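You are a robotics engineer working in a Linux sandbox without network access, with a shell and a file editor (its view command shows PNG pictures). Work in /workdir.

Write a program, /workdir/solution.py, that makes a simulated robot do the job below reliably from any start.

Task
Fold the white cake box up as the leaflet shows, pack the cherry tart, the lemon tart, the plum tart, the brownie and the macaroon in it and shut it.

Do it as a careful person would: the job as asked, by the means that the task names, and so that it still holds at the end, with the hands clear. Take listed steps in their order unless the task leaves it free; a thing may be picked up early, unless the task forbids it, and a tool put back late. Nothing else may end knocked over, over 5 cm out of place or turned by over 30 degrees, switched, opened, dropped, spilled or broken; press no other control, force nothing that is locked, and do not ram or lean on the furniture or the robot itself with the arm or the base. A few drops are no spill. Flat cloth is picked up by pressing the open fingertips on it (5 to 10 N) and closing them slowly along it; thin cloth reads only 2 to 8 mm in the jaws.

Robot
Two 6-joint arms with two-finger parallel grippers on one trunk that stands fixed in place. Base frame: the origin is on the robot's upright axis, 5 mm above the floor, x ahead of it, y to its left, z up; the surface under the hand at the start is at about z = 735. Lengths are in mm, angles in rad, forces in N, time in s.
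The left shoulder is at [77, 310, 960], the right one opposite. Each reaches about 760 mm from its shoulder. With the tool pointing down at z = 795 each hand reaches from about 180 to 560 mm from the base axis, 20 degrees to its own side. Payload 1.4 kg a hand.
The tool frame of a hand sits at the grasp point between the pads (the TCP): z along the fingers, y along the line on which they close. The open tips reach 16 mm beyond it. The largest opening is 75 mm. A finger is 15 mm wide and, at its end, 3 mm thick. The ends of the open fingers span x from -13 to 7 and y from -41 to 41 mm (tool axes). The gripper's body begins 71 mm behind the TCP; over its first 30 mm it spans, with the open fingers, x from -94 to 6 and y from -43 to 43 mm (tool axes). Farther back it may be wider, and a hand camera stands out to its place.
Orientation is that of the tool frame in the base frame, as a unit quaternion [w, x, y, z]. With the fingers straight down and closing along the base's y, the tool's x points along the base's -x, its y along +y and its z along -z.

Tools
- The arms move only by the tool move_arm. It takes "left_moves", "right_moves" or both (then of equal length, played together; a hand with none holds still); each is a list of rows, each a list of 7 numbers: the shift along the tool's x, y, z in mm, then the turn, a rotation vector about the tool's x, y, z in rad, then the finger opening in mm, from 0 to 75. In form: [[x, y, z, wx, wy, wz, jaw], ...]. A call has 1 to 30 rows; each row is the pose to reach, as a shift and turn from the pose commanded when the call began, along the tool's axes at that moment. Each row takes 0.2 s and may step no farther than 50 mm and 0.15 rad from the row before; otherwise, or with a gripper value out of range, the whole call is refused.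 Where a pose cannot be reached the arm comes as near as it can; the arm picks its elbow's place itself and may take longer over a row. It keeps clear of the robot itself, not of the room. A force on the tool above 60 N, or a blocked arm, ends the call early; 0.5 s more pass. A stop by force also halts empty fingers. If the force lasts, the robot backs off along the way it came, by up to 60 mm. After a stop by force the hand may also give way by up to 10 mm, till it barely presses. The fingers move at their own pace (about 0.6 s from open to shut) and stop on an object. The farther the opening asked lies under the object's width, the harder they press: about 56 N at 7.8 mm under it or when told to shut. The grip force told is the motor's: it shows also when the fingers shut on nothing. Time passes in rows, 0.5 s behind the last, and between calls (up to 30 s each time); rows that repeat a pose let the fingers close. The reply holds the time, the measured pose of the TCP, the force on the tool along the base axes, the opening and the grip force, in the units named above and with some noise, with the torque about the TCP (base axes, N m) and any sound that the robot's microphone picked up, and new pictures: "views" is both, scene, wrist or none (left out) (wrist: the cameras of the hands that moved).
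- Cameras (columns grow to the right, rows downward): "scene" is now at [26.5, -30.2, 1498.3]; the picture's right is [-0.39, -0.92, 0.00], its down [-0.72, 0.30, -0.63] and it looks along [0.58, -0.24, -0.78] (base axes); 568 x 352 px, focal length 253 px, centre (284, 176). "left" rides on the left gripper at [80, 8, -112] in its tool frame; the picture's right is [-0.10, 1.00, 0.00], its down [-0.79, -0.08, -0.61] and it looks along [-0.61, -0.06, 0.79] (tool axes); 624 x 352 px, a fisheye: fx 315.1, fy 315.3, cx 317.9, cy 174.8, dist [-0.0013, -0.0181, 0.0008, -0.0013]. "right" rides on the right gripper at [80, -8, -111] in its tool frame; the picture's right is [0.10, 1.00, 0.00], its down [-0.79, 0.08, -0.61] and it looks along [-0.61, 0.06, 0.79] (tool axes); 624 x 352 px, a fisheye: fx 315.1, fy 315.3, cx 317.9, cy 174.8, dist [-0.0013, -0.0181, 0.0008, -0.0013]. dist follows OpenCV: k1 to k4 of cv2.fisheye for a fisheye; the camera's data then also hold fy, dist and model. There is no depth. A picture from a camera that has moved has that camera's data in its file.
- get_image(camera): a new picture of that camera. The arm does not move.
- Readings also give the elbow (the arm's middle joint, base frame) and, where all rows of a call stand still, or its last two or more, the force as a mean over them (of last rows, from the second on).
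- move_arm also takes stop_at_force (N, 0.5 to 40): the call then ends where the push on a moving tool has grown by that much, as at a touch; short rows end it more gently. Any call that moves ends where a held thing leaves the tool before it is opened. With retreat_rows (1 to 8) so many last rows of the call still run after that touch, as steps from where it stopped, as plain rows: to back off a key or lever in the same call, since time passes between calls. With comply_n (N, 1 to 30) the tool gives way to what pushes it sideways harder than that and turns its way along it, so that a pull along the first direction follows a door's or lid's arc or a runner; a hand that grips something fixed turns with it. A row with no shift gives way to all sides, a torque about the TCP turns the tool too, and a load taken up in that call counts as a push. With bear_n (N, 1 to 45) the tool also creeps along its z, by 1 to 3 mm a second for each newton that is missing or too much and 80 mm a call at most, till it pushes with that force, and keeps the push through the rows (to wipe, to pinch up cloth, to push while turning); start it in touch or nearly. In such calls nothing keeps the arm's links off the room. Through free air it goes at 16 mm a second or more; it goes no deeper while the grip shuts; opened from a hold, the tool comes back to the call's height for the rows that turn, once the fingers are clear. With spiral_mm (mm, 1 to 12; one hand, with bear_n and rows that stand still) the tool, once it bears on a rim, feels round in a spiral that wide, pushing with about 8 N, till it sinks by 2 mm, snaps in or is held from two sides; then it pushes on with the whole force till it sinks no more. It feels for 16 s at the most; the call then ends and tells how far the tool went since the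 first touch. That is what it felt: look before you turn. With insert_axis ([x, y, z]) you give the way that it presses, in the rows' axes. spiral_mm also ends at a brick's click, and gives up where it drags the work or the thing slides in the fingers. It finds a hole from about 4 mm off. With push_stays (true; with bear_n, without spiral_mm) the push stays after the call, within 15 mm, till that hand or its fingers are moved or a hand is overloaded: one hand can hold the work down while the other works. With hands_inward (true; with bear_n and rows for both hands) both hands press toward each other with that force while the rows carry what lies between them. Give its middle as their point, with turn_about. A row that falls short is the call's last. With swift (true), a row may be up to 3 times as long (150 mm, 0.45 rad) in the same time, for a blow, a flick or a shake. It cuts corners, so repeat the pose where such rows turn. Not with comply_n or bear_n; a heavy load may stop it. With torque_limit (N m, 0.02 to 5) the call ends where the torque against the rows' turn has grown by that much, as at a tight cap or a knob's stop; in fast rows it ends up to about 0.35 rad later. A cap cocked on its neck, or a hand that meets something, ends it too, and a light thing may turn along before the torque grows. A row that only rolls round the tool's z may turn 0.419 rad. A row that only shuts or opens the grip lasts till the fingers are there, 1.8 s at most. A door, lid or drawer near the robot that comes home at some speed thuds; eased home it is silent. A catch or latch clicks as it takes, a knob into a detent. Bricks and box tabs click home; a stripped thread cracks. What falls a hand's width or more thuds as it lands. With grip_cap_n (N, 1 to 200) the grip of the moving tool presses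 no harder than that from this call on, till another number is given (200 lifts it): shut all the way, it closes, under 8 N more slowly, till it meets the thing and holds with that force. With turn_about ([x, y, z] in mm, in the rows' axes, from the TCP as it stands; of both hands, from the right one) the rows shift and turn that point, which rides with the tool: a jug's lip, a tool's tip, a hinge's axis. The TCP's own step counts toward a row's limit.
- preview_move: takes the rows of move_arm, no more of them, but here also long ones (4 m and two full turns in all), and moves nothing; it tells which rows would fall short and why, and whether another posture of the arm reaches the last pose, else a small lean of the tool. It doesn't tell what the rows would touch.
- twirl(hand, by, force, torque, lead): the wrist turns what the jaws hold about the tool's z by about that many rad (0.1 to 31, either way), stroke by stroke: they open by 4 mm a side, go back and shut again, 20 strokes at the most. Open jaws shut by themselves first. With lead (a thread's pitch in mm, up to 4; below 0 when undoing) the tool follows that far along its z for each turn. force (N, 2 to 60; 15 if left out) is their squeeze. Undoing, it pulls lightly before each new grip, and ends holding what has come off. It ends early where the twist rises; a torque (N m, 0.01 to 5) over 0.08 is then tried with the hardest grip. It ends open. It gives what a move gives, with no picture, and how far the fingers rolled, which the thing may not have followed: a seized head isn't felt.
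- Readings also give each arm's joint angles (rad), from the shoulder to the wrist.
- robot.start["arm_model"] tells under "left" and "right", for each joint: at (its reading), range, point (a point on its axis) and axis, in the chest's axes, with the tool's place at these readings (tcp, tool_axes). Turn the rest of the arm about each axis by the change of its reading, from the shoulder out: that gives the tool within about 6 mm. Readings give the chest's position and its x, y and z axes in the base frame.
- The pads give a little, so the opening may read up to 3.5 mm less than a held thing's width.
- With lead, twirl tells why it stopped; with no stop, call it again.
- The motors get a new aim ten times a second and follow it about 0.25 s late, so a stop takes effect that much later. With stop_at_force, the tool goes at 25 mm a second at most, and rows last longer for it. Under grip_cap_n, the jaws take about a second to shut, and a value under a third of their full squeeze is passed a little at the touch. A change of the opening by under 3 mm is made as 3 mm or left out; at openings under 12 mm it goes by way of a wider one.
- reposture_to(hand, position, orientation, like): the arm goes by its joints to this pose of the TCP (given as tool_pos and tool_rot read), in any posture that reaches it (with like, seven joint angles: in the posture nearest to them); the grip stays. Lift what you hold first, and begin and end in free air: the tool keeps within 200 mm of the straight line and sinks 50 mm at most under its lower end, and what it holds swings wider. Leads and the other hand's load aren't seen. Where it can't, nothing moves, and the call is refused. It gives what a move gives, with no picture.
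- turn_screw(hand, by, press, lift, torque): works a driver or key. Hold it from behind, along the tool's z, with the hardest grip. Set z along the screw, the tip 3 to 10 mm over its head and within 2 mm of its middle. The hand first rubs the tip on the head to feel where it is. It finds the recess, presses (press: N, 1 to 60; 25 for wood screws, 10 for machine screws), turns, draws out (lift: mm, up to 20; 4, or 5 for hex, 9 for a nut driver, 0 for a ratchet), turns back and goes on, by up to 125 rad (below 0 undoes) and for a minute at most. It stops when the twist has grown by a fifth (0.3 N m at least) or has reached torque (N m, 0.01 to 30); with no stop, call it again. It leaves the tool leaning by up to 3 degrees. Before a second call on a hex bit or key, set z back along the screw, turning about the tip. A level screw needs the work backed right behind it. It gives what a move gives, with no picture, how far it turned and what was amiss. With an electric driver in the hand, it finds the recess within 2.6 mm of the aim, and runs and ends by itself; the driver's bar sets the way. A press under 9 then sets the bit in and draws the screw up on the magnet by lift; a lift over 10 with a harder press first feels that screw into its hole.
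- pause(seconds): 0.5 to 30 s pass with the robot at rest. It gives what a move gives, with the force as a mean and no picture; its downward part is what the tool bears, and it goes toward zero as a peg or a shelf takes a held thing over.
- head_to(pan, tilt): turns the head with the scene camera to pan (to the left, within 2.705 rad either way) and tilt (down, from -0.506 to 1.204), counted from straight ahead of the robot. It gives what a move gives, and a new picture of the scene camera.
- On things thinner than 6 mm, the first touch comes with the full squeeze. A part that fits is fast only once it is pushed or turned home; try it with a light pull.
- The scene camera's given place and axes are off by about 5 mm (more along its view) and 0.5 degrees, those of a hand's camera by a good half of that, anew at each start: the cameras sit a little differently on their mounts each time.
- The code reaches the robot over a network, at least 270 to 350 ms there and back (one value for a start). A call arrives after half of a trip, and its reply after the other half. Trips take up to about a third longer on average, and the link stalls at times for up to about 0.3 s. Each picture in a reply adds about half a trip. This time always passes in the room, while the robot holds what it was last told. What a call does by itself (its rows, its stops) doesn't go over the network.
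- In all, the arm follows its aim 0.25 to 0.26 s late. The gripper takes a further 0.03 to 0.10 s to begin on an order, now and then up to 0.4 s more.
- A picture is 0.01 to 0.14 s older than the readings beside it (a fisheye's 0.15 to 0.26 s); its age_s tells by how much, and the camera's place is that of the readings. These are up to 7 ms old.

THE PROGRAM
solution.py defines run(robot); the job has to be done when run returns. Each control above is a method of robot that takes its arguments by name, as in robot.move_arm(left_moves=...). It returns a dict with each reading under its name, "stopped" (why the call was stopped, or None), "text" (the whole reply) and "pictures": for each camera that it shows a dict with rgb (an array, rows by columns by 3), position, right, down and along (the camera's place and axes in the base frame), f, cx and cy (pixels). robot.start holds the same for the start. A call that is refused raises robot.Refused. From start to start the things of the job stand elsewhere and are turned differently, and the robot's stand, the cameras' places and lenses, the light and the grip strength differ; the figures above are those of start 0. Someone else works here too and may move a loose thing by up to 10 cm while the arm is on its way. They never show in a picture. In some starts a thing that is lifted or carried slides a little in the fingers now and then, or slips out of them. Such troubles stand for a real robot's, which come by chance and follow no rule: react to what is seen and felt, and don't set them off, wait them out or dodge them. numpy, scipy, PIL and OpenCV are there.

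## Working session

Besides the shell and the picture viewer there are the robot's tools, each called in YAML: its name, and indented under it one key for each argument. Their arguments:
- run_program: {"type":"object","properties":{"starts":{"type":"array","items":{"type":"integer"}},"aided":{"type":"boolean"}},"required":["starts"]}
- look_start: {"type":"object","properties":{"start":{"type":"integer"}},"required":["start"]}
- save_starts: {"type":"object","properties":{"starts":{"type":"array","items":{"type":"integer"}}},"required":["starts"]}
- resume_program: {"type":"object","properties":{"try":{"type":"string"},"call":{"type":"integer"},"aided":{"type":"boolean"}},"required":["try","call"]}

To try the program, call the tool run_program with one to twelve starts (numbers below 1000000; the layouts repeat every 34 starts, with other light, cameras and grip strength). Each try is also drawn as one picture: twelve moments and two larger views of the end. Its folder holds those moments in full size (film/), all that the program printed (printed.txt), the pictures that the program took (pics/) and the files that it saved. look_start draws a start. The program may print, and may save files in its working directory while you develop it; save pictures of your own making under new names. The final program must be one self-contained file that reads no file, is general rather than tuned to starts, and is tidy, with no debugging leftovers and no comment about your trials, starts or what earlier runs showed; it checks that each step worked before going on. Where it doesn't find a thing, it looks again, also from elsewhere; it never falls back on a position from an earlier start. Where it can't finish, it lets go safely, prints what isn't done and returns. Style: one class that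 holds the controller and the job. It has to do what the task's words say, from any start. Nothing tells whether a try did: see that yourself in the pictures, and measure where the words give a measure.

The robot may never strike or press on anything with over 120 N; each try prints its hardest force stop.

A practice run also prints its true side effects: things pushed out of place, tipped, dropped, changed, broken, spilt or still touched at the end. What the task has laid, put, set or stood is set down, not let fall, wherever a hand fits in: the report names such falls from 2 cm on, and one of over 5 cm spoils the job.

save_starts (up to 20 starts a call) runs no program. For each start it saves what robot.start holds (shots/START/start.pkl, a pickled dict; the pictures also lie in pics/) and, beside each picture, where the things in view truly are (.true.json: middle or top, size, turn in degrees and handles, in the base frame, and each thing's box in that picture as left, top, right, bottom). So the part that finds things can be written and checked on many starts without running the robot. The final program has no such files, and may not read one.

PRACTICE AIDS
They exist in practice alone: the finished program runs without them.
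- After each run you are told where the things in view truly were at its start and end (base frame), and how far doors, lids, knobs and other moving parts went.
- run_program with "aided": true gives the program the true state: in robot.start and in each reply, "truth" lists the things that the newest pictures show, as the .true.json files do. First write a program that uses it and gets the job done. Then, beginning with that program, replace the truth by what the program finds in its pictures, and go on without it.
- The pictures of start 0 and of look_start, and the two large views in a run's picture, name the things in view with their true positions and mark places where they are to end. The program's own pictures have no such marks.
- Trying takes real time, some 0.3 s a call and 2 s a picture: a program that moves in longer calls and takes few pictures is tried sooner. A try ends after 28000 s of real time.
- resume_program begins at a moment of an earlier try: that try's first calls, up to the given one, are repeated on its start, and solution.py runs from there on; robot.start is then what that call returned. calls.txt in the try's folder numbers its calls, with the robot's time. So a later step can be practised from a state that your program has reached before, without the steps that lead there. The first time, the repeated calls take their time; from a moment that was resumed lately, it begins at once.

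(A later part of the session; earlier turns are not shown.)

```bash
cd /workdir/dev; cat ov.py; cat p2_see.py | sed -n 150,286p
```

```text
"""ov.py cols scale run:cam:call ... : pictures with the filter's overlay (state after the call's look); cam in capitals: no overlay"""
import sys; sys.path.insert(0,'/workdir/dev')
from logs import *
import solution as S
class R: pass
def at(L,n,after=True):
    rb=R(); rb.start=L[0][1]; st=S.__dict__.pop('STATE',None); s=S.Dev(rb); by={e['n']:(r,e) for _,r,e in L if e}
    s.__dict__.update(copy.deepcopy(by[n+1][1]['pre'])); s.goal={h:S.Way(*g) for h,g in s.goal.items()}; r,e=by[n]
    if not after: s.x,s.P,_,s.mount=copy.deepcopy(e['see'])
    s.log=[('',r,{})]
    return s,r,e
if __name__=='__main__':
    ims=[];lab=[];C={}; k=float(sys.argv[2])
    for a in sys.argv[3:]:
        run,c,ns=a.split(':'); run=runs(run.replace('_','_start'))[0]; L=C.setdefault(run,None) or load(run); C[run]=L
        for n in map(int,ns.split(',')):
            s,r,e=at(L,n)
            for cc,p in r['pictures'].items():
                if cc[0] in c.lower():
                    im=s.overlay(cc,p) if cc[0] in c else cv2.resize(p['rgb'],None,fx=2,fy=2,interpolation=cv2.INTER_CUBIC)
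                    if cc=='scene':
                        u,v=(2*S.project(p,S.apply(S.inverse(s.camera(cc,p)),S.apply(s.box(),[0,30,0])))).astype(int); u=np.clip(u,240,896); v=np.clip(v,135,569); im=im[v-135:v+135,u-240:u+240]
                    ims.append(cv2.resize(im,(int(624*k),int(352*k)),interpolation=cv2.INTER_AREA)); lab.append(f'{run[9:]} {cc[0]}{n}')
    sheet(ims,int(sys.argv[1]),'/tmp/a.png',1,lab)
        J[:, BOX] = np.c_[slope, np.cross(points - box[:3, 3], slope)]
        centre = camera[:3, 3] if name == 'scene' else self.tool(name, x)[:3, 3]
        J[:, SLACK[name]] = -np.c_[slope, np.cross(points - centre, slope)]
        if name != 'scene':
            J[:, OFFSETS[name]] = J[:, SLACK[name]] @ self.forward(name, self.joints(name))[1]
        for crease, M in list(self.panel_poses(x).items())[1:]:
            _, point, away, _ = PANELS[crease]
            axis, point = (box @ M)[:3, :3] @ [away[1], -away[0], 0], apply(box @ M, [*point, CARD / 2])
            swing = (np.cross(axis, points - point) * slope).sum(1) * np.pi / 180
            J[:, CREASE[crease]] = swing * np.isin(index, self.carried(crease))
        return J

    def fit(self, views, x, reaches, skip=()):
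        """Fits the state to the card's edges in the views, starting from x and leaving out the panels to skip.

        Returns the state, its covariance, and for each panel the weight of its rim that was found and in view.
        """
        prior = np.linalg.inv(self.P)
        tally = np.zeros((2, len(NAMES)))
        for reach in reaches:
            parts = []
            for name, picture, white, mask in views:
                index, points, pixels, across, weight = self.view_of_rims(name, picture, mask, x)
                if len(index):
                    near = max(2, reach // 3) if name == 'scene' else reach
                    way, strength = self.edges_near(white, mask, pixels, across, near)
                    J = self.edge_jacobian(name, picture, x, index, points, pixels, across)
                    parts.append((J, way, strength, weight * ~np.isin(index, skip), index, np.full(len(way), near)))
            if not parts:
                return self.x, self.P, tally
            J, way, strength, weight, index, near = (np.concatenate(part) for part in zip(*parts))
            step = np.zeros(len(x))
            for share in (1, 1 / 2, 1 / 3, 1 / 4, 1 / 4):
                w = strength * weight / (1 + ((way - J @ step) / (share * near + .3)) ** 2) ** 2 / np.maximum(2, near / 2) ** 2
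                information = J.T @ (J * w[:, None]) + prior
                step = np.linalg.solve(information, J.T @ (w * way) - prior @ (x - self.x))
            x = x + step
        found = (strength > .2) & (np.abs(way - J @ step) < 1.5)
        tally = np.array([np.bincount(index, weight * found, len(NAMES)), np.bincount(index, weight, len(NAMES))])
        return x, np.linalg.inv(information), tally

    def views(self, pictures):
        return [(name, picture, self.whiteness(picture), self.hidden(name, picture))
                for name, picture in pictures.items()]

    def loosen(self, shift=0., turn=0., **creases):
        """Tells the filter that the box may have slid, or that creases are near new angles: name=(angle, spread)."""
        self.P[PLACE, PLACE] += np.array([shift, shift, np.radians(turn)]) ** 2
        for name, (angle, spread) in creases.items():
            i = CREASE[name]
            self.P[i] = self.P[:, i] = 0
            self.x[i], self.P[i, i] = angle, spread ** 2

    def scan(self, views, x, name, highest):
        """The angle of a crease at which the edges of what it carries show best."""
        def merit(angle):
            trial, total = x.copy(), -((angle - x[CREASE[name]]) / 40) ** 2
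            trial[CREASE[name]] = angle
            for camera, picture, white, mask in views:
                index, _, pixels, across, weight = self.view_of_rims(camera, picture, mask, trial)
                own = np.isin(index, self.carried(name))
                if own.any():
                    way, strength = self.edges_near(white, mask, pixels[own], across[own], 4)
                    total += weight[own] @ (strength * np.exp(-way ** 2 / (1.5 if camera == 'scene' else 6)) - .3)
            return total

        return max(np.arange(0., highest, 2), key=merit)

    def settle(self, views, x, changed, highest, **guess):
        """The fit after a scan of the changed creases, which starts from guessed angles for some of them."""
        x = x.copy()
        x[[CREASE[name] for name in guess]] = list(guess.values())
        for name in changed:
            x[CREASE[name]] = self.scan(views, x, name, highest)
            self.loosen(**{name: (x[CREASE[name]], 8 if guess else 4)})
        return self.fit(views, x, (10, 8, 6, 4, 3) if guess else (6, 4, 3))

    @staticmethod
    def sound(tally, share=.45):
        """Whether enough of the edges that should show were found."""
        return tally[0].sum() > max(25, share * tally[1].sum())

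    def see(self, reply, *changed, highest=111.):
        """Updates the filter from a reply's pictures, after the named creases have changed to angles up to the highest."""
        views = self.views(reply['pictures'])
        skip = [index for name in changed for index in self.carried(name)]
        self.loosen(4, 2)
        for name in NAMES[1:]:
            self.P[CREASE[name], CREASE[name]] += (9. if name == 'back' else 2.) * (self.angle(name) > FLAT)
        starts, unknown = [self.x], set(HANDS) & set(reply['pictures']) - self.calibrated
        for hand in unknown:
            wrist = np.eye(len(self.x))[OFFSETS[hand]][3:5]
            starts += [self.x + polar(size, angle) @ wrist for size in (.08, .16) for angle in range(0, 360, 45)]
        x, _, tally = max((self.fit(views, start, (24, 16, 10, 6, 4), skip) for start in starts), key=lambda fit: fit[2].sum(1) @ [1, -.5])
        scene = [view for view in views if view[0] == 'scene']
        if scene and tally[0].sum() < .75 * tally[1].sum():
            self.loosen(50, 20)
            for start in self.likely_states(scene[0], self.x[5] + np.radians(np.arange(-45, 46, 3)), 260, skip)[:3]:
                start = self.fit(scene, start, (12, 6), skip)[0]
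                other, _, count = self.fit(views, start, (12, 8, 6, 4), skip)
                if count.sum(1) @ [1, -.5] > tally.sum(1) @ [1, -.5] and count[0].sum() > tally[0].sum() / 2:
                    x, tally = other, count
        expected = {name: (self.angle(name), 8) for name in changed}
        guesses = [{}] + [{name: angle} for name in changed[1:] for angle in GUESSES.get(name, ()) if angle < highest]
        fits = (self.settle(views, x, changed, highest, **guess) for guess in guesses)
        x, P, tally = max(fits, key=lambda fit: fit[2].sum(1) @ [1, -.4])
        if not self.sound(tally, .65 if unknown else .45):
            self.loosen(**expected)
            raise Trouble('the box does not look as it should')
        self.x, self.P = x, P
        return tally

    @staticmethod
    def apex_near(picture, pixel, reach):
        """The end of the dark finger that points up towards this pixel, and its contrast."""
        left, top = np.round(pixel).astype(int) - reach
        grey = cv2.resize(picture['rgb'][top:top + 2 * reach + 8, left:left + 2 * reach + 1].astype(np.float32).mean(2), None,
                          fx=4, fy=4, interpolation=cv2.INTER_CUBIC)
        dark, light = np.percentile(grey[-12:], 8), np.percentile(grey[:4 * reach], 25)
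        count, labels = cv2.connectedComponents((grey < (dark + light) / 2).astype(np.uint8))
        rows, columns = np.nonzero(labels == np.bincount(labels[-1], labels[-1] > 0, count).argmax())
        end = [columns[rows <= rows.min() + 8].mean() + .5, rows.min()]
        return np.array([left, top]) + np.array(end) / 4 - .5, (light - dark) * (rows.min() > 0)

    def find_fingertips(self, hand, picture):
        """Learns where the camera sits against the fingertips, from a picture of them over the white card."""
        self.mount[hand] = np.zeros(3)
        to_camera = inverse(self.camera(hand, picture)) @ self.tool(hand)
        tips = np.array([[6.5, s * (self.reading[hand + '_gripper_width'] / 2 + 1.9), 16] for s in (1, -1)])
        pixels = project(picture, apply(to_camera, tips))
        seen, contrast = zip(*(self.apex_near(picture, self.apex_near(picture, pixel, 28)[0], 12) for pixel in pixels))
        J = np.stack([(project(picture, apply(to_camera, tips - e)) - pixels).ravel() for e in np.eye(3)], 1)
        off = (seen - pixels).ravel()
        mount = np.linalg.solve(J.T @ J + .04 * np.eye(3), J.T @ off)
        good = min(contrast) > 40 and np.abs(J @ mount - off).max() < 1.8 and np.abs(mount).max() < 15
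        self.mount[hand] = mount * good
        return good
```

View /tmp/a.png

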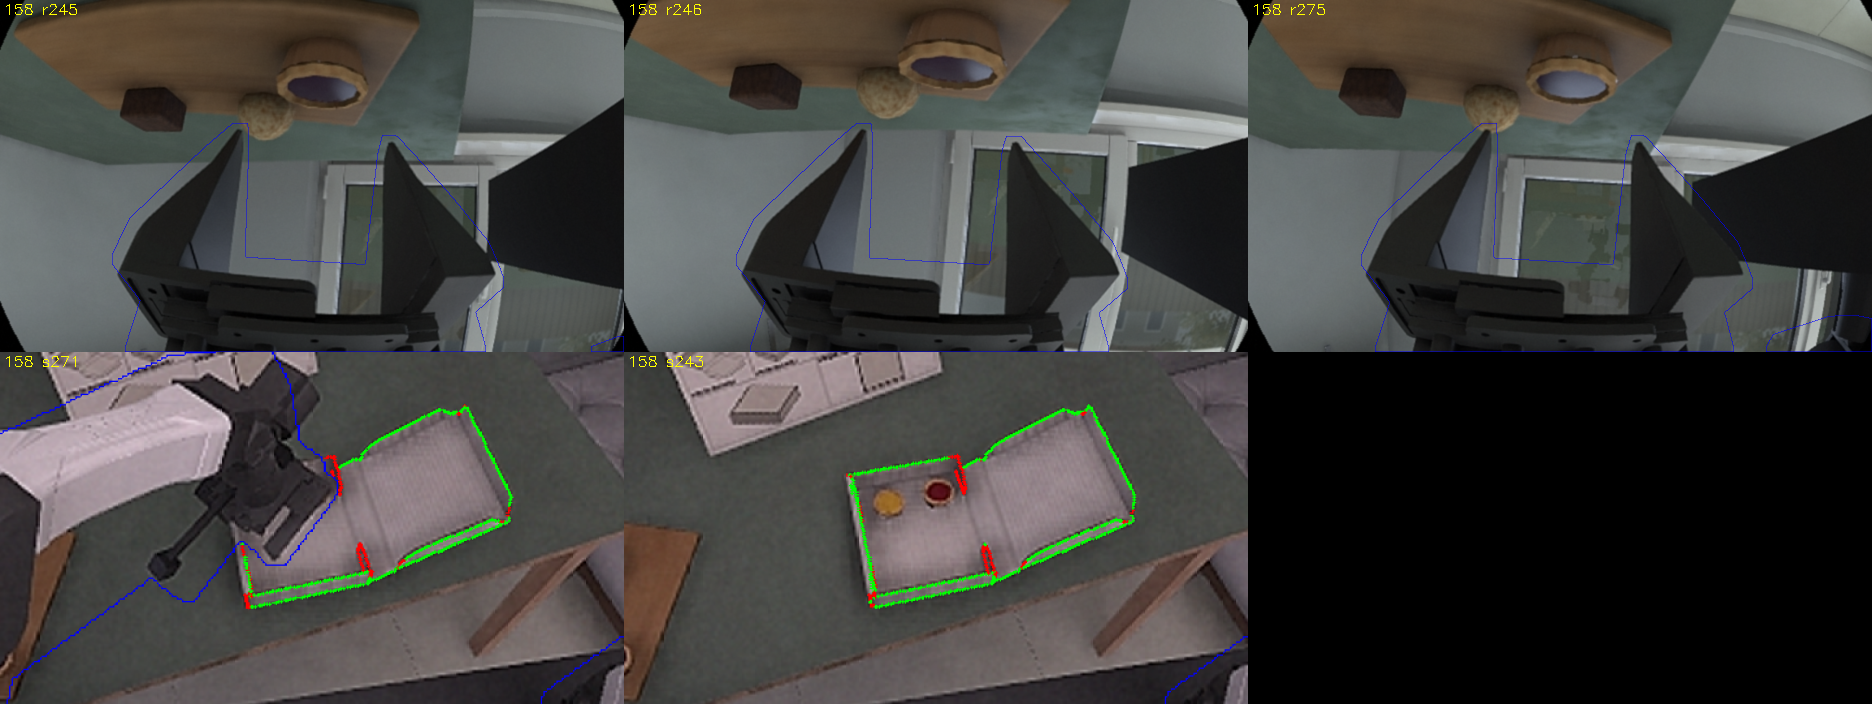

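```bash
cd /workdir/dev; sed -n 1,150p p0_head.py
```

```text
"""Folds the cake box as its leaflet shows, packs the five pastries in it and shuts it.

Lengths are in mm and poses are 4x4 matrices. The box frame has its origin on the table under the
middle of the box's floor, u towards the box's right side, v towards its back and z up.
"""
import re
from collections import namedtuple
from contextlib import suppress
from functools import cache, partial
from itertools import product

import cv2
import numpy as np
from scipy.spatial import ConvexHull
from scipy.spatial.distance import cdist
from scipy.spatial.transform import Rotation

HANDS = ('left', 'right')
OTHER = {'left': 'right', 'right': 'left'}
UP = np.array([0., 0., 1.])


def rotation(vector):
    return cv2.Rodrigues(np.asarray(vector, float))[0]


def rotvec(matrix):
    return Rotation.from_matrix(matrix).as_rotvec()


def unit(v):
    v = np.asarray(v, float)
    return v / (np.linalg.norm(v, axis=-1, keepdims=True) + 1e-12)


def about(axis, degrees):
    return rotation(unit(axis) * np.radians(degrees))


def pose(R=np.eye(3), p=(0, 0, 0)):
    M = np.eye(4)
    M[:3, :3], M[:3, 3] = R, p
    return M


def inverse(M):
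    return pose(M[:3, :3].T, -M[:3, :3].T @ M[:3, 3])


def apply(M, points):
    return np.asarray(points, float) @ M[:3, :3].T + M[:3, 3]


def nudged(M, twist):
    """The pose shifted by twist[:3] and turned on the spot by twist[3:]."""
    return pose(rotation(twist[3:]) @ M[:3, :3], M[:3, 3] + twist[:3])


def gap(A, B):
    """The twist that nudges pose A into pose B."""
    return np.r_[B[:3, 3] - A[:3, 3], rotvec(B[:3, :3] @ A[:3, :3].T)]


def inside(polygon, points):
    a = np.asarray(polygon, float)
    b = np.roll(a, -1, 0)
    x, y = points[:, 0, None], points[:, 1, None]
    cross = (b[:, 0] - a[:, 0]) * (y - a[:, 1]) / (b[:, 1] - a[:, 1] + 1e-12) + a[:, 0]
    return (((a[:, 1] > y) != (b[:, 1] > y)) & (x < cross)).sum(1) % 2 == 1


def project(picture, points):
    """Pixels of points that are given in the camera's own frame."""
    x, y, z = points[..., 0], points[..., 1], points[..., 2]
    if picture.get('model') == 'fisheye':
        r = np.hypot(x, y) + 1e-9
        angle = np.arctan2(r, z)
        scale = angle * np.polyval([*picture['dist'][::-1], 1], np.minimum(angle, 1.4) ** 2) / r
    else:
        scale = 1 / np.maximum(z, 1.)
    return np.stack([picture['cx'] + picture['f'] * scale * x,
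                     picture['cy'] + picture.get('fy', picture['f']) * scale * y], -1)


def rays(picture, pixels):
    """Unit rays through pixels, in the camera's own frame."""
    pixels = np.asarray(pixels, float)
    x = (pixels[..., 0] - picture['cx']) / picture['f']
    y = (pixels[..., 1] - picture['cy']) / picture.get('fy', picture['f'])
    if picture.get('model') != 'fisheye':
        return unit(np.stack([x, y, np.ones_like(x)], -1))
    angle = r = np.hypot(x, y) + 1e-9
    for _ in range(6):
        angle = r / np.polyval([*picture['dist'][::-1], 1], angle ** 2)
    return np.stack([np.sin(angle) * x / r, np.sin(angle) * y / r, np.cos(angle)], -1)


def sample(image, pixels):
    pixels = np.asarray(pixels, np.float32)
    return cv2.remap(image, pixels[..., 0], pixels[..., 1], cv2.INTER_LINEAR, borderMode=cv2.BORDER_REPLICATE)


def corners(low, high):
    return np.array([[x, y, z] for x in (low[0], high[0]) for y in (low[1], high[1]) for z in (low[2], high[2])], float)


def filled(vertices):
    """Points along the edges of a convex body."""
    pairs = np.unique(np.sort(ConvexHull(vertices).simplices[:, [[0, 1], [1, 2], [2, 0]]].reshape(-1, 2)), axis=0)
    return np.unique(np.vstack([np.linspace(a, b, int(np.linalg.norm(b - a) / 18) + 2) for a, b in vertices[pairs]]), axis=0)


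def finer(path, parts):
    """The path with each leg cut into parts."""
    path = np.array(path, float)
    return np.vstack([path[:1], *np.linspace(path[:-1], path[1:], parts + 1, axis=1)[:, 1:]])


def polar(radius, degrees):
    return radius * np.array([np.cos(np.radians(degrees)), np.sin(np.radians(degrees))])


def wrapped(radians):
    return (radians + np.pi) % (2 * np.pi) - np.pi


# A grid of places (x, y) on and around the table, CELL apart.
CELL = 4.
GRID = np.stack(np.meshgrid(np.arange(0, 1100, CELL), np.arange(-900, 760, CELL), indexing='ij'), -1)


def cells(points):
    """Column and row of places in the grid."""
    return (np.asarray(points)[..., 1::-1] - GRID[0, 0, ::-1]) / CELL


def disc(radius):
    return cv2.getStructuringElement(cv2.MORPH_ELLIPSE, (2 * radius + 1,) * 2)


def grown(mask, radius):
    return cv2.dilate(mask.astype(np.uint8), disc(radius)) > 0


def opened(mask, radius):
    return grown(~grown(~mask, radius), radius)


def depth(mask):
    """For each cell of the grid how far it lies inside the mask."""
```

```bash
cd /workdir/dev; cat t_near.py; cat ed.py; sed -n 246,298p p4_fold.py; grep -n "def move" -A48 p1_arm.py
```

```text
"""t_near.py pattern: merit and distance of each find_near"""
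import sys; sys.path.insert(0,'/workdir/dev')
from ov import *
for run in runs(sys.argv[1]):
    L=load(run); out=[]
    for i,(nm,r,e) in enumerate(L):
        if e and 'tag' in e and (e['tag'].endswith('take') or e['tag'].endswith('set_down')) and r.get('pictures'):
            s,r,e=at(L,e['n']); h=[k for k in r['pictures'] if k!='scene'][0]
            kind=list(S.PASTRIES)[6-e['pre']['left']]
            if e['tag'].endswith('take'): place=s.loose[kind].copy(); place[2]=s.x[2]+S.BOARD
            else: place=np.r_[S.apply(s.goal[h].pose,S.TIP-5*S.UP)[:2],s.x[2]+3,0]
            places = np.array([[dx, dy, 0, 0] for dx, dy in S.product(range(-36, 37, 4), repeat=2)]) + place
            m,f=s.spot(s.views({h:r['pictures'][h]})[0],kind,places); d=np.linalg.norm(f[:2]-place[:2])
            out.append((kind[0],e['n'],m,d,e['tag'][-4:],h[0]))
    print(run,' '.join(f"{k}:{min([o[2] for o in out if o[0]==k],default=0):.2f}" for k in 'clpbm'),'|',' '.join(f'{k}{n}{t[0]}{h}:{m:.2f}/{d:.0f}' for k,n,m,d,t,h in out if m<.4 or d>20))
def sub(p,a,b):
    t=open(p).read(); assert t.count(a)==1,(p,a,t.count(a)); open(p,'w').write(t.replace(a,b))

    def tip_ways(self, name, wall, stance, most):
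        """A hand takes the box by a wall, tips it about a flap's crease, sets it down and leaves."""
        def at(angle, jaw=0., height=18.):
            return self.fingertip(self.swung(name, -angle) @ self.crease(wall), stance, (1, height), 0, jaw, (0, min(angle, 4)))

        return ([at(0, 44, 70), at(0, 44), *[at(0)] * 8], [at(angle) for angle in np.linspace(0, most, 7)],
                [*[at(0, 44)] * 4, at(0, 44, 70)])

    def tip_stances(self, name):
        """A hold on a flap's crease for one hand; for the other one a wall, a stance and the angle by which to tip the box."""
        points, chosen = self.obstacles(box=False), {}
        _, (u, v), (side, _), _ = PANELS[name]
        if side:
            hand, forward, kinds = 'left', 40, product((38, 25, 12), [(u, max(v, 50))], 90 - side * np.array([30, 60, 0]))
        else:
            hand, forward, kinds = 'right', -40, product([38], product((0, -30, 30), [v + 1]), (-90, -60, -120))
        holds = [Hold(OTHER[hand], *(spot - polar(5.5, heading)), heading, pitch, 0) for pitch, spot, heading in kinds]

        def room(option):
            take, swing, _ = self.tip_ways(name, *option)
            card = apply(self.swung(name, -option[2]), self.box_points())
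            far = card[np.linalg.norm(card - swing[-1].pose[:3, 3], axis=1) > 110]
            least = min(self.room(hand, [take[0], *swing[::3]], points), self.room(hand, swing[-1:], far))
            if least > 0:
                high = np.vstack([points, card[card[:, 2] > self.x[2] + 25]])
                own, chosen[option] = self.roomiest(holds, lambda hold: self.hold_room(hold, high, swing[-1], 26))
                least = min(least, own)
            return least + 12 * (least > 8)

        least, option = self.roomiest([(wall, stance, most) for most in (45, 38, 32) for wall in HANDLES[name]
                                       for stance in self.stances([hand], (forward * PANELS[wall][2][0], 0), (0, 15, 28, -20))], room)
        return least, (chosen.get(option), option)

    def tip_box(self, name, choice):
        """While one hand holds a flap's crease on the table, the other tips the box, so that the table bends the flap."""
        hold, option = choice
        hand = OTHER[hold.hand]
        self.calibrate(hand)
        self.call_up(hold.hand)
        self.hold_down(hold, 15)
        self.hover(hand, lambda: self.tip_ways(name, *option)[0][0])
        take, swing, leave = self.tip_ways(name, *option)
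        self.move(**{hand: take}, speed=60, grip=30)
        with suppress(Trouble):
            self.move(**{hand: swing}, speed=60, views='scene'); rep(self,hold.hand,name,name,'inner','front','lid','back',option[0])
        self.move(**{hand: swing[4::-1] + leave}, speed=60)
        self.park(hand)
        self.lift_off(hold.hand)
        self.loosen(**{name: (SET * (option[2] - FLEX), 8)})
        above = self.vantage(hold.hand, self.crease(name)[:3, 3], 200)
        self.see(self.travel(hold.hand, above, 75., hold=2, views='both'), name, highest=50)

131:    def move(self, speed=200., hold=0, views=None, grip=None, slips=4, **ways):
132-        """Takes one or both hands through their waypoints, and holds the last for some rows.
133-
134-        The robot stops when the card slides out of a grip; the move is then taken up again, so many times at most.
135-        """
136-        rows = {hand: self.rows(hand, way, speed) for hand, way in ways.items()}
137-        count = max(map(len, rows.values())) + hold
138-        rows = {hand: own + own[-1:] * (count - len(own)) for hand, own in rows.items()}
139-        aims = {hand: np.vstack([self.aim[hand], self.aims(hand, own)]) for hand, own in rows.items()}
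140-        poses = {hand: [self.forward(hand, q)[0] for q in own] for hand, own in aims.items()}
141-        places = [0.]
142-        for k in range(count):
143-            size = np.max([np.linalg.norm(gap(own[k], own[k + 1]).reshape(2, 3), axis=1) / [48, .144] for own in poses.values()])
144-            places += list(np.linspace(k, k + 1, int(size) + 2)[1:])
145-        for first in range(1, len(places), 30):
146-            part = places[first:first + 30]
147-            arguments = {'views': views} if views and part[-1] == count else {}
148-            if grip:
149-                arguments['grip_cap_n'] = grip
150-            sent = {hand: np.transpose([np.interp(part, range(count + 1), own) for own in aims[hand].T]) for hand in rows}
151-            for hand in rows:
152-                back = inverse(self.forward(hand, self.aim[hand])[0])
153-                moves = [back @ self.forward(hand, q)[0] for q in sent[hand]]
154-                arguments[hand + '_moves'] = [[*map(float, M[:3, 3]), *map(float, rotvec(M[:3, :3])),
155-                                               float(rows[hand][int(np.ceil(place)) - 1].jaw)] for M, place in zip(moves, part)]
156-            reply = self.call('move_arm', **arguments)
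157-            for hand in rows:
158-                self.aim[hand], self.goal[hand] = sent[hand][-1], rows[hand][int(np.ceil(part[-1])) - 1]
159-            if reply['stopped'] or 'out of reach' in reply['text']:
160-                rest = {hand: [way] for hand, way in self.goal.items() if way.push.any()}
161-                self.note_halt(HANDS if reply['stopped'] else rows)
162-                slip = re.search(r'row (\d+).*left the tool', reply['stopped'] or '')
163-                if not (slip and slips):
164-                    raise Trouble(f"a move ended early ({reply['stopped'] or 'out of reach'})")
165-                done = min(int(part[int(slip[1]) - 1]), count - 1)
166-                return self.move(speed, 0, views, grip, slips - 1, **rest | {hand: own[done:] for hand, own in rows.items()})
167-        return reply
168-
169-    # ------------------------------------------------------------------ keeping clear
170-
171-    @staticmethod
172-    def skin_points():
173-        """Points all over the flat blank, for each panel."""
174-        skin = {}
175-        for name, (_, _, _, outline) in PANELS.items():
176-            low, high = np.min(outline, 0) + .5, np.max(outline, 0) - .5
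177-            grid = np.stack(np.meshgrid(*(np.linspace(a, b, int((b - a) / 11) + 2) for a, b in zip(low, high))), -1)
178-            grid = grid.reshape(-1, 2)[inside(outline, grid.reshape(-1, 2))]
179-            skin[name] = np.c_[grid, np.full(len(grid), CARD / 2)]
```

```bash
cd /workdir/dev; sed -n 150,324p p0_head.py; sed -n 1,60p p1_arm.py
```

```text
    """For each cell of the grid how far it lies inside the mask."""
    inner, outer = (cv2.distanceTransform(part.astype(np.uint8), cv2.DIST_L2, 5) for part in (mask, ~mask))
    return CELL * (inner - outer)


def largest_patch(mask):
    count, labels = cv2.connectedComponents(mask.astype(np.uint8))
    return mask & (labels == np.bincount(labels.ravel(), mask.ravel(), count).argmax())


def convex(mask):
    if not mask.any():
        return mask
    return cv2.fillConvexPoly(mask.astype(np.uint8), cv2.convexHull(np.argwhere(mask)[:, ::-1].astype(np.int32)), 1) > 0


def beyond_edge(score):
    """The cells beyond the straight line that cuts the most negative score off the near side of the grid."""
    def cut(degrees):
        steps = ((GRID @ polar(1, degrees) + 900) / CELL).astype(int)
        total = np.cumsum(np.bincount(steps.ravel(), score.ravel()))
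        return total.min(), steps > total.argmin()

    return min(map(cut, range(-50, 51)), key=lambda option: option[0])[1]


def blank_panels():
    """name: (parent, point on the crease, direction away from the crease, outline), on the flat blank."""
    def both(half):
        return half + [(-u, v) for u, v in half[::-1]]

    panels = {
        'floor': (None, None, None, both([(96.5, -86.5), (96.5, 86.5)])),
        'front': ('floor', (0, -86.5), (0, -1), both([(97.7, -127.7), (97.7, -86.5)])),
        'top': ('front', (0, -127.7), (0, -1), both([(93.7, -134.5), (93.7, -127.7)])),
        'inner': ('top', (0, -134.5), (0, -1), both([(37.5, -173.4), (37.5, -176.1), (72, -176.1), (72, -173.4),
                                                     (91.7, -173.4), (93, -134.5)])),
        'back': ('floor', (0, 86.5), (0, 1), both([(96.5, 86.5), (96.5, 127.5)])),
        'lid': ('back', (0, 127.5), (0, 1), both([(92.3, 127.5), (92.3, 290.5)])),
        'flap': ('lid', (0, 290.5), (0, 1), both([(86.2, 290.5), (75.2, 323.5)]))}
    for name, s in (('R', 1), ('L', -1)):
        def mirrored(points):
            return [(s * u, v) for u, v in points][::s]

        panels['side' + name] = ('floor', (s * 96.5, 0), (s, 0), mirrored(
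            [(96.5, -83.2), (137.5, -83.2), (137.5, 83.2), (96.5, 83.2)]))
        panels['fear' + name] = ('side' + name, (s * 117, -83.2), (0, -1), mirrored(
            [(99.8, -135.3), (124.3, -135.3), (135.4, -117.5), (135.4, -83.2), (99.8, -83.2)]))
        panels['bear' + name] = ('side' + name, (s * 117, 83.2), (0, 1), mirrored(
            [(99.5, 83.2), (135.4, 83.2), (135.4, 112.7), (124.3, 130.8), (99.5, 130.8)]))
        panels['wing' + name] = ('lid', (s * 92.3, 209), (s, 0), mirrored(
            [(92.3, 132), (102, 135.8), (111, 145.2), (118.3, 155.8), (124.8, 170), (124.8, 271), (92.3, 284)]))
    return panels


CARD = 3.
PANELS = blank_panels()
NAMES = list(PANELS)
LENGTH = {name: ((np.array(outline) - point) @ away).max() for name, (_, point, away, outline) in PANELS.items() if point}
LENGTH['inner'] = 39.
SLOTS = [[(s * 36.5, -77.6), (s * 72.8, -77.6), (s * 72.8, -81.4), (s * 36.5, -81.4)][::s] for s in (1, -1)]


def turned_body(*rings, sides=16):
    """Points round a body, from its rings (radius, height)."""
    return np.array([[*polar(radius, (k + .5) * 360 / sides), z] for radius, z in rings for k in range(sides)])


# For each pastry its width, the height at which to grip it, whether it is brittle, its body and the part of it
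# that shows its own colour.
Pastry = namedtuple('Pastry', 'width waist brittle body face')
TART = Pastry(46, 10, False, turned_body((19, 0), (23, 20)), turned_body((17, 20)))
PASTRIES = {'cherry tart': TART, 'lemon tart': TART, 'plum tart': TART,
            'brownie': Pastry(40, 11, False, *[turned_body((28, 0), (28, 24), sides=4)] * 2),
            'macaroon': Pastry(42, 6, True, *[turned_body((20, 0), (21, 6), (18, 16), (10, 23), (1, 25))] * 2)}

# The thickness of their board, and the height at which they are carried.
BOARD, CARRY = 12., 62.

# Places (u, v) for them in the box, and the room there.
BERTHS = [(-48, 41), (-48, -30), (48, 41), (48, -30), (0, 6), (0, 46), (0, -35), (-52, 6), (52, 6)]
UNDER_LID = [(-87, -73), (87, -73), (87, 88), (-87, 88)]

# A pastry farther than FAR from both shoulders is hard to reach; the board is then drawn nearer by NUDGE.
FAR, NUDGE = 670., np.array([-36., 0, 0])

# Colours against the white card's, as logarithms of red to green, green to blue and brightness: means and spreads.
COLOURS = {'cherry tart': ((1.1, 0, -1.2), (.3, .27, .35)),
           'lemon tart': ((.19, 1.2, -.5), (.06, .27, .35)),
           'plum tart': ((.48, -.4, -1.1), (.15, .25, .35)),
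           'brownie': ((.25, .1, -1.15), (.05, .06, .35)),
           'macaroon': ((.13, .24, -.1), (.045, .05, .3)),
           'crust': ((.23, .48, -.4), (.05, .1, .35)),
           'board': ((.29, .33, -.75), (.055, .09, .35)),
           'table': ((-.25, .1, -.7), (.12, .08, .45)),
           'grey': ((0, 0, -.5), (.04, .05, .7))}
IN_GLARE = {'cherry tart': ('plum tart', 'brownie'), 'plum tart': ('brownie',), 'lemon tart': ('macaroon',)}

# Weights for the logarithms of red, green and blue that tell the green table from all else.
GREEN = np.array([-.7, 1, -.3], np.float32)

# The right arm at zero angles, from the chest; the left one is its mirror image.
AXIS_POINTS = np.array([[60, -300, 0], [80, -300, 0], [80, -300, 264], [20, -300, 509], [20, -300, 583],
                        [20, -300, 583]], float)
AXES = np.array([[0, 0, 1], [0, 1, 0], [0, 1, 0], [0, 1, 0], [1, 0, 0], [0, 1, 0]], float)
TOOL = pose(about([1, 0, 0], -90), [64, -133.7, 583])
MIRROR = {'right': np.eye(4), 'left': np.diag([1., -1, 1, 1])}
SHOULDER = {hand: apply(MIRROR[hand], AXIS_POINTS[0]) for hand in HANDS}
SPAN = np.array([[-2.58, -1.53, .3, -1.535, .04, -2.055], [3.01, 2.05, 3.05, 1.535, 3.1, 2.055]])
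STIFFNESS = np.array([68, 68, 68, 8.5, 8.5, 8.5]) * 1000
MOST_GIVE = .35
JOINT_LAG = np.array([.005, .011, .010, .008, .008, .008])

# In the tool frame: one finger with the jaws shut, the rest of the hand, and the end of the fingers.
FINGER = np.array([[6.5, 0, 16], [6.5, 2.5, 16], [-5.5, 0, 16], [-5.5, 2.5, 16], [7, 0, -66], [7, 25, -66],
                   [7, 25, -50], [7, 8, -12], [-56, 0, -36], [-56, 20, -40], [-94, 0, -55], [-94, 25, -55]], float)
BODY = [corners((-94, -45, -100), (7, 45, -62)), corners((-78, -34, -190), (-10, 34, -100)),
        corners((-10, -22, -126), (95, 22, -98))]
FILLED = [filled(part) for part in [FINGER] + BODY]
TIP = np.array([.5, 0, 16])

# A waypoint: true pose, jaw opening, the push to exert there (force and moment) and speed in mm a second.
Way = namedtuple('Way', 'pose jaw push speed', defaults=(None, np.zeros(6), None))

# How a hand stands to a crease: which way round, where along it, and how far it leans to its camera's side.
Stance = namedtuple('Stance', 'hand flip along pitch')

# How a hand presses on the card: where in the box frame, its heading, how far it leans to its camera's side, its opening.
Hold = namedtuple('Hold', 'hand u v heading pitch jaw', defaults=(75,))

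# How a hand holds a pastry: the place of its foot, the way the fingers point, how far they lean and fall short of its middle,
# and the height at which they grip it.
Grasp = namedtuple('Grasp', 'x y z heading pitch short waist')

# A stroke presses this hard (N) and rolls the hand from HEEL to TILT. A crease keeps the share SET of what it was bent
# beyond FLEX. A flap counts as flat below FLAT, and its edge slides on a finger beyond STEEP (degrees).
PRESS, HEEL, TILT, SET, FLEX, FLAT, STEEP = 24., -5.5, 32., .62, 14., 8., 96.

# One try after another to prise a flat flap up: the pinch, a gentle pinch, the most press and an inward shove (N).
PRISES = [(22, 9, 30, 0), (26.5, 11, 30, 0), (26.5, 13, 37, 3.5), (19, 15, 37, 0), (23, 17, 37, 3.5)]

# For each kind of flap the angle to bend it to, the angle at which it should rest afterwards, and the least that will do.
FOLDS = {'side': (163, 84, 75), 'top': (135, 52, 52), 'front': (84, 26, 26), 'wing': (165, 87, 83), 'flap': (112, 48, 48)}

# For the flaps that can be bent by tipping the box, the walls by which to take it.
HANDLES = {'sideR': ['sideL'], 'sideL': ['sideR'], 'wingR': ['sideL'], 'wingL': ['sideR'], 'top': ['sideR', 'sideL']}

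# Angles and spreads of the creases that the locked front wall holds.
LOCKED = {'front': (89, 1), 'top': (88, 1), 'inner': (91, 1), 'sideR': (88.5, 1), 'sideL': (88.5, 1), 'fearR': (90, 1), 'fearL': (90, 1)}

# Angles from which to start looking for a panel that hangs on another one of unknown angle.
GUESSES = {'inner': (0, 30, 57, 99), 'lid': (0, 15, 30, 45, 60, 95)}

# Room to spare for a hand: no more than AMPLE is looked for, and with less than ENOUGH the box is moved.
AMPLE, ENOUGH = 20., 4.

# Where the hands wait, and the place of the box (x, y, yaw) at which both arms reach best round it.
PARKED = {hand: Way(pose(np.diag([-1., 1, -1]), [250, y, 1000]), 75.) for hand, y in zip(HANDS, (480, -480))}
WORKPLACE = np.array([415, -75, np.radians(185)])

# A step of the job and the creases that it bends: plan() gives its room and how the hands stand, do() takes the latter.
Step = namedtuple('Step', 'what creases plan do')
TRIES = 4

# Layout of the filter's state: the box's pose, each arm's joint offsets and remaining pose error,
# the scene camera's pose error and the angles of the creases (degrees).
BOX, PLACE = slice(0, 6), [0, 1, 5]
OFFSETS = {'left': slice(6, 12), 'right': slice(18, 24)}
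SLACK = {'left': slice(12, 18), 'right': slice(24, 30), 'scene': slice(30, 36)}
CREASE = {name: 35 + i for i, name in enumerate(NAMES) if i}
SLACK_SD = np.array([1.5, 1.5, 1.5, .006, .006, .006])


class Trouble(Exception):
    """A step that could not be done."""

class CakeBoxPacker:
    def __init__(self, robot):
        self.robot = robot
        self.reading = dict(robot.start)
        self.chest = np.array([0, 0, robot.start['chest position'][2]])
        self.mount = {hand: np.zeros(3) for hand in HANDS}
        self.x = np.zeros(35 + len(NAMES))
        offsets = [.015, .025, .025, .035, .035, .05]
        self.P = np.diag(np.r_[[300, 300, 12, .001, .001, 2], offsets, SLACK_SD, offsets, SLACK_SD,
                               [5, 5, 7, .009, .009, .009], [.01] * (len(NAMES) - 1)] ** 2)
        self.x[[*PLACE, 2]] = *WORKPLACE, 740.
        self.aim, self.goal = {}, {}
        for hand in HANDS:
            self.aim[hand], self.goal[hand] = self.joints(hand), Way(self.tool(hand), 75.)
        self.rims = self.rim_points()
        self.skin = self.skin_points()
        self.hulls = [ConvexHull(part).equations for part in [FINGER] + BODY]
        self.scenery = {}
        self.table = self.free = np.full(GRID.shape[:2], 100, np.float32)
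        self.calibrated, self.adrift = set(), set()
        self.board = np.zeros(GRID.shape[:2], bool)
        self.white, self.loose, self.packed = {}, {}, {}
        self.clicks = self.failures = 0
        self.slippery = self.stubborn = False

    # ------------------------------------------------------------------ kinematics

    def forward(self, hand, q):
        """The tool's pose at these joint angles, the Jacobian, and a point on each joint's axis."""
        R, t = np.eye(3), self.chest
        points, axes = np.empty((6, 3)), np.empty((6, 3))
        for i in range(6):
            points[i], axes[i] = R @ AXIS_POINTS[i] + t, R @ AXES[i]
            R = R @ rotation(AXES[i] * q[i])
            t = points[i] - R @ AXIS_POINTS[i]
        mirror = MIRROR[hand]
        tool = mirror @ pose(R, t) @ TOOL @ mirror
        points, axes = apply(mirror, points), apply(mirror, axes) * mirror[1, 1]
        return tool, np.vstack([np.cross(axes, tool[:3, 3] - points).T, axes.T]), points

    def solve(self, hand, target, leeway=0.):
        """The joint readings that truly put the tool at the target; None if there are none."""
        M = MIRROR[hand] @ nudged(target, -self.x[SLACK[hand]]) @ MIRROR[hand] @ inverse(TOOL)
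        wrist = apply(M, AXIS_POINTS[5]) - self.chest - AXIS_POINTS[0]
        swing = np.arctan2(wrist[1], wrist[0])
        R = rotation(-swing * UP) @ M[:3, :3]
        pitch, bend, roll = np.arctan2(R[0, 1], R[2, 1]), np.arccos(np.clip(R[1, 1], -1, 1)), np.arctan2(R[1, 0], -R[1, 2])
        pitch = (pitch + np.pi / 2) % (2 * np.pi) - np.pi / 2
        out, up = np.hypot(*wrist[:2]) - 20 - 74 * np.sin(pitch), wrist[2] - 74 * np.cos(pitch)
        upper, fore, kink = 264., np.hypot(60, 245), np.arctan2(60, 245)
        cosine = (out ** 2 + up ** 2 - upper ** 2 - fore ** 2) / (2 * upper * fore)
        if abs(cosine) > 1:
            return None
        elbow = np.arccos(cosine)
        shoulder = np.arctan2(out, up) - np.arctan2(fore * np.sin(elbow), upper + fore * cosine)
        q = np.array([swing, shoulder, elbow + kink, pitch - shoulder - elbow - kink, bend, roll]) - self.x[OFFSETS[hand]]
        return q if np.all((q > SPAN[0] - leeway) & (q < SPAN[1] + leeway)) else None

    def joints(self, hand):
```

```bash
cd /workdir/dev; python3 - <<'E'
from ed import sub
sub('p4_fold.py',"""                    self.move(**{hand: [way for way in ways if self.solve(hand, way.pose, leeway=.1) is not None]}, speed=45, hold=1); rep(self,'left','front',*WATCH)
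""","""                    ways = [way for way in ways if self.solve(hand, way.pose, leeway=.1) is not None]
                    with suppress(Trouble):  # Rocking part of the way helps too.
                        self.move(**{hand: ways or [at(15, -2, 0)]}, speed=45, hold=1); rep(self,'left','front',*WATCH)
""")
sub('p4_fold.py',"path = finer([(-17 - flare, 29 + flare, end), (2 - flare","path = finer([(-31, 43, end), (2 - flare")
sub('p4_fold.py',"self.move(**{hand: swing}, speed=60, views='scene'); rep(self,hold.hand,name,name,'inner','front','lid','back',option[0])","self.move(**{hand: swing}, speed=60)")
sub('p6_pack.py','''        """How well a pastry shows at the best of the places (x, y, z, yaw), and that place made exact."""
        looks, camera = self.looks(view, kind), self.camera(*view[:2])
''','''        """How well a pastry shows at the best of the places (x, y, z, yaw), and that place made exact.

        A hand's picture tells the distance badly where it looks flatly, so there the places' middle counts for more.
        """
        looks, camera, expected = self.looks(view, kind), self.camera(*view[:2]), places[:, :3].mean(0)
''')
sub('p6_pack.py','''        axes = np.array([[1, 0, 0], [0, 1, 0], 3 * unit(best[:3] + 15 * UP - camera[:3, 3]) * (view[0] != 'scene')])
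        level, shifts = best[2], np.array(list(product((0, -1, 1, -2, 2), repeat=3))) @ axes
''','''        sight = unit(best[:3] + 15 * UP - camera[:3, 3]) * (view[0] != 'scene')
        level, shifts = best[2], np.array(list(product((0, -1, 1, -2, 2), repeat=3))) @ [[1, 0, 0], [0, 1, 0], 3 * sight]
        doubt = sight * [1, 1, 0] * np.interp(-sight[2], (.35, .6), (1 / 45, 0))
''')
sub('p6_pack.py','''                trials.append((merit.max(), np.r_[spots[merit.argmax()], near[3]]))
            merit, best = max(trials, key=lambda trial: trial[0])
''','''                weighed = merit - ((spots - expected) @ doubt) ** 2
                trials.append((weighed.max(), merit[weighed.argmax()], np.r_[spots[weighed.argmax()], near[3]]))
            _, merit, best = max(trials, key=lambda trial: trial[0])
''')
t=open('p1_arm.py').read(); print(repr(t[:40]))
E
cat > fin.sh <<'E'
#!/bin/bash
# builds the final file
cd /workdir; python3 - <<'P'
import glob,re
t=''.join(open(f).read() for f in sorted(glob.glob('dev/p[0-9]_*.py')))
t=re.sub(r'; rep\(self,.*','',t).replace('"""\n\nclass CakeBoxPacker','"""\n\n\nclass CakeBoxPacker')
t=t.rstrip()+'\n\n\ndef run(robot):\n    CakeBoxPacker(robot).work()\n'
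open('solution.py','w').write(t); print(len(t.split('\n')),'lines; longest',max(map(len,t.split('\n'))), 'rep(' in t)
P
python3 -c "import solution"; python3 -m pyflakes solution.py 2>&1 | head; md5sum solution.py
E
chmod +x fin.sh; ./mk.sh; cat fk.sh
cat > t_n2.py <<'E'
import sys; sys.path.insert(0,'/workdir/dev')
from ov import *
for pat in sys.argv[1:]:
  for run in runs(pat.replace('_','_start')):
    L=load(run); out=[]
    for i,(nm,r,e) in enumerate(L):
        if e and 'tag' in e and e['tag'].endswith('take') and r.get('pictures'):
            pre=e['pre']; s,r,e=at(L,e['n']); h=[k for k in r['pictures'] if k!='scene'][0]
            kind=list(S.PASTRIES)[6-pre['left']]
            place=pre['loose'][kind].copy(); place[2]=s.x[2]+S.BOARD
            v=s.views({h:r['pictures'][h]})[0]; sight=S.unit(place[:3]+15*S.UP-s.camera(*v[:2])[:3,3])
            if -sight[2]>.6: out.append(f'{-sight[2]:.2f}'); continue
            places = np.array([[dx, dy, 0, 0] for dx, dy in S.product(range(-36, 37, 4), repeat=2)]) + place
            m,f=s.spot(v,kind,places); t=s.truth[kind]; t=np.array([*t['centre'][:2],t['foot_top_z'][0]])
            out.append(f"\n {kind[:2]} {e['n']} el {-sight[2]:.2f} m {m:.2f} prior {(place[:3]-t).round()} old {(s.loose[kind][:3]-t).round()} new {(f[:3]-t).round()}")
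    print(run,' '.join(out))
E
(timeout 70 python3 t_n2.py 175_158 175_150 > /tmp/o1 2>&1 &  timeout 70 python3 t_n2.py 175_151 175_153 > /tmp/o2 2>&1; wait); cat /tmp/o1 /tmp/o2
```

```text
'\nclass CakeBoxPacker:\n    def __init__(s'
#!/bin/bash
# compact fake runs, two at a time
cd /workdir; export OMP_NUM_THREADS=1 OPENBLAS_NUM_THREADS=1
printf '%s\n' "$@" | xargs -P2 -I{} sh -c 'python3 dev/fake.py {} > /tmp/fk_{}.txt 2>&1'
for n in "$@"; do echo "== $n: $(grep -E 'SLIDE|BOARD|EXC|FAIL|END|Error|DRAG' /tmp/fk_$n.txt | sed 's/  */ /g' | tr '\n' ';' | cut -c1-${W:-420})"; done
175_start158 0.71 0.63 0.70 0.64 
 pl 245 el 0.48 m 0.51 prior [-8.  4. -3.] old [-3. 27. -4.] new [-6. 18.  0.] 
 pl 246 el 0.38 m 0.50 prior [-3. 27. -3.] old [ 2. 38. -7.] new [-1. 30. -3.] 
 pl 266 el 0.46 m 0.15 prior [-9.  4. -3.] old [-9.  4. -3.] new [-31. -23.  -5.] 
 pl 275 el 0.49 m 0.16 prior [-9.  4. -3.] old [-9.  4. -3.] new [-31. -16.  -3.] 
 pl 284 el 0.49 m 0.17 prior [-9.  5. -3.] old [-9.  5. -3.] new [-31. -17.  -3.]
175_start150 0.61 
 ch 243 el 0.53 m 0.74 prior [ -4. -10.  -1.] old [ -3. -11.  -6.] new [ -3. -11.  -6.] 0.72 0.66 0.71 0.63 0.73 0.63 0.70 0.64
175_start151 
 ch 214 el 0.49 m 0.82 prior [-6. -7. -2.] old [-8. -4. -7.] new [-8. -4. -7.] 
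 ch 215 el 0.45 m 0.66 prior [-8. -4. -2.] old [-6. -4. -8.] new [-6. -4. -8.] 
 le 227 el 0.60 m 0.99 prior [-6. -5. -2.] old [-10.  -1.  -4.] new [-10.  -1.  -4.] 
 le 228 el 0.53 m 0.82 prior [-10.  -1.  -2.] old [-7. -2. -6.] new [-7. -2. -6.] 
 le 247 el 0.56 m 0.68 prior [-8. -4.  9.] old [-4. -2. -3.] new [-8. -3.  0.] 
 le 248 el 0.49 m 0.54 prior [-4. -2.  9.] old [-2. -2. -3.] new [-8. -4.  1.] 
 pl 259 el 0.59 m 0.99 prior [-6. -4. -2.] old [-8. -2. -5.] new [-8. -2. -5.] 
 pl 260 el 0.52 m 0.83 prior [-8. -2. -2.] old [-7. -3. -6.] new [-7. -3. -6.] 0.70 0.62 
 ma 281 el 0.47 m 0.83 prior [-3. -2. -2.] old [-10.   0.  -1.] new [-10.   0.  -1.] 
 ma 282 el 0.45 m 0.82 prior [-10.   0.  -2.] old [-10.  -0.  -2.] new [-10.  -0.  -2.]
175_start153 0.70 0.64 0.70 0.64 0.71 0.64 0.72 0.62 0.71 0.64
```

```bash
cd /workdir/dev; cat > t_n3.py <<'E'
import sys; sys.path.insert(0,'/workdir/dev')
from ov import *
L=load(runs('175_start158')[0])
for n,(u,v) in ((245,(322,90)),(246,(330,72)),(275,(325,82))):
    s,r,e=at(L,n); p=r['pictures']['right']
    red,green,blue=np.log((p['rgb'].astype(np.float32)+8)/(s.white['right']+8)).T
    c=np.array([red-green,green-blue,(red+green+blue)/3]).T
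    print(n,[c[v-2:v+3,u+d-2:u+d+3].mean((0,1)).astype(float).round(2).tolist() for d in (-24,-12,0,12,24)])
E
python3 t_n3.py; python3 - <<'E'
from ed import sub
sub('p0_head.py',"""           'crust': ((.23""","""           'glaze': ((.1, -.17, -.6), (.07, .06, .4)),
           'crust': ((.23""")
sub('p0_head.py',"'plum tart': ('brownie',),","'plum tart': ('brownie', 'glaze', 'glaze'),")
E
./mk.sh; (timeout 70 python3 t_n2.py 175_158 > /tmp/o1 2>&1 &  timeout 70 python3 t_n2.py 175_151 > /tmp/o2 2>&1; wait); cat /tmp/o1 /tmp/o2
```

```text
245 [[0.18, -0.24, -1.23], [0.19, -0.25, -1.24], [0.17, -0.25, -1.21], [0.07, -0.19, -0.93], [-0.01, -0.16, -0.52]]
246 [[0.13, -0.18, -1.06], [0.14, -0.2, -1.07], [0.13, -0.2, -1.05], [0.05, -0.17, -0.74], [-0.03, -0.15, -0.34]]
275 [[0.02, -0.18, -0.77], [-0.02, -0.17, -0.47], [-0.02, -0.17, -0.4], [-0.03, -0.16, -0.39], [-0.02, -0.16, -0.41]]
175_start158 0.71 0.63 0.70 0.64 
 pl 245 el 0.48 m 0.68 prior [-8.  4. -3.] old [-3. 27. -4.] new [-10.  10.   4.] 
 pl 246 el 0.38 m 0.62 prior [-3. 27. -3.] old [ 2. 38. -7.] new [-9. 21.  1.] 
 pl 266 el 0.46 m 0.68 prior [-9.  4. -3.] old [-9.  4. -3.] new [-12.   7.   1.] 
 pl 275 el 0.49 m 0.65 prior [-9.  4. -3.] old [-9.  4. -3.] new [-10.   9.   5.] 
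 pl 284 el 0.49 m 0.66 prior [-9.  5. -3.] old [-9.  5. -3.] new [-11.   9.   5.]
175_start151 
 ch 214 el 0.49 m 0.82 prior [-6. -7. -2.] old [-8. -4. -7.] new [-8. -4. -7.] 
 ch 215 el 0.45 m 0.66 prior [-8. -4. -2.] old [-6. -4. -8.] new [-6. -4. -8.] 
 le 227 el 0.60 m 0.99 prior [-6. -5. -2.] old [-10.  -1.  -4.] new [-10.  -1.  -4.] 
 le 228 el 0.53 m 0.82 prior [-10.  -1.  -2.] old [-7. -2. -6.] new [-7. -2. -6.] 
 le 247 el 0.56 m 0.68 prior [-8. -4.  9.] old [-4. -2. -3.] new [-8. -3.  0.] 
 le 248 el 0.49 m 0.54 prior [-4. -2.  9.] old [-2. -2. -3.] new [-8. -4.  1.] 
 pl 259 el 0.59 m 0.99 prior [-6. -4. -2.] old [-8. -2. -5.] new [-8. -2. -5.] 
 pl 260 el 0.52 m 0.85 prior [-8. -2. -2.] old [-7. -3. -6.] new [-7. -3. -6.] 0.70 0.62 
 ma 281 el 0.47 m 0.83 prior [-3. -2. -2.] old [-10.   0.  -1.] new [-10.   0.  -1.] 
 ma 282 el 0.45 m 0.82 prior [-10.   0.  -2.] old [-10.  -0.  -2.] new [-10.  -0.  -2.]
```

```bash
cd /workdir/dev; python3 - <<'E'
from ed import sub
sub('p0_head.py',"'glaze': ((.1, -.17, -.6), (.07, .06, .4))","'glaze': ((.06, -.19, -.6), (.08, .05, .4))")
sub('p0_head.py',"('brownie', 'glaze', 'glaze'),","('brownie',),")
sub('p6_pack.py',"""        if kind == 'macaroon' and name != 'scene':""","""        if kind == 'plum tart' and name != 'scene':
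            own = own + odds['glaze']
        if kind == 'macaroon' and name != 'scene':""")
E
./mk.sh; (timeout 40 python3 t_near.py '175_start15[0-3]' > /tmp/o1 2>&1 &  timeout 40 python3 t_near.py '175_start15[5-8]' > /tmp/o2 2>&1; wait); cat /tmp/o1 /tmp/o2; ./fin.sh; grep -n "truth\|rep(\|open(" ../solution.py | head; tail -8 ../solution.py
```

```text
175_start150 c:0.74 l:0.95 p:0.97 b:0.82 m:0.85 | 
175_start151 c:0.65 l:0.54 p:0.85 b:0.64 m:0.60 | 
175_start152 c:0.73 l:0.92 p:0.95 b:0.75 m:0.77 | 
175_start153 c:1.04 l:0.86 p:0.99 b:0.83 m:0.83 | 
175_start155 c:0.93 l:0.98 p:1.02 b:0.82 m:0.76 | 
175_start156 c:0.97 l:0.88 p:0.94 b:0.85 m:0.69 | 
175_start157 c:0.93 l:1.02 p:1.05 b:0.74 m:0.85 | 
175_start158 c:0.84 l:0.49 p:0.59 b:0.00 m:0.00 | 
2321 lines; longest 141 False
python3.13: No module named pyflakes
608add96f59c7d667b72b8892d775b3c  solution.py
                steps.pop(0)
            print(f'Not done: {", ".join(step.what for step in steps)}.' if steps else 'The box is folded, packed and shut.')
        for hand in self.let_go():
            print(f'The {hand} hand could not be parked.')


def run(robot):
    CakeBoxPacker(robot).work()
```

```bash
cd /workdir; md5sum solution.py; python3 - <<'E'
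import ast,builtins,symtable,solution as S
src=open('solution.py').read()
def walk(t):
    for s in t.get_symbols():
        if s.is_global() and s.is_referenced() and not hasattr(S,s.get_name()) and not hasattr(builtins,s.get_name()): print('undefined',s.get_name(),t.get_name())
    for c in t.get_children(): walk(c)
walk(symtable.symtable(src,'s','exec')); print('checked')
E
cp solution.py dev/final_1.py
```

```text
608add96f59c7d667b72b8892d775b3c  solution.py
undefined name top
undefined point top
undefined away top
undefined outline top
undefined s top
undefined hand top
undefined part top
undefined y top
undefined i top
checked
```

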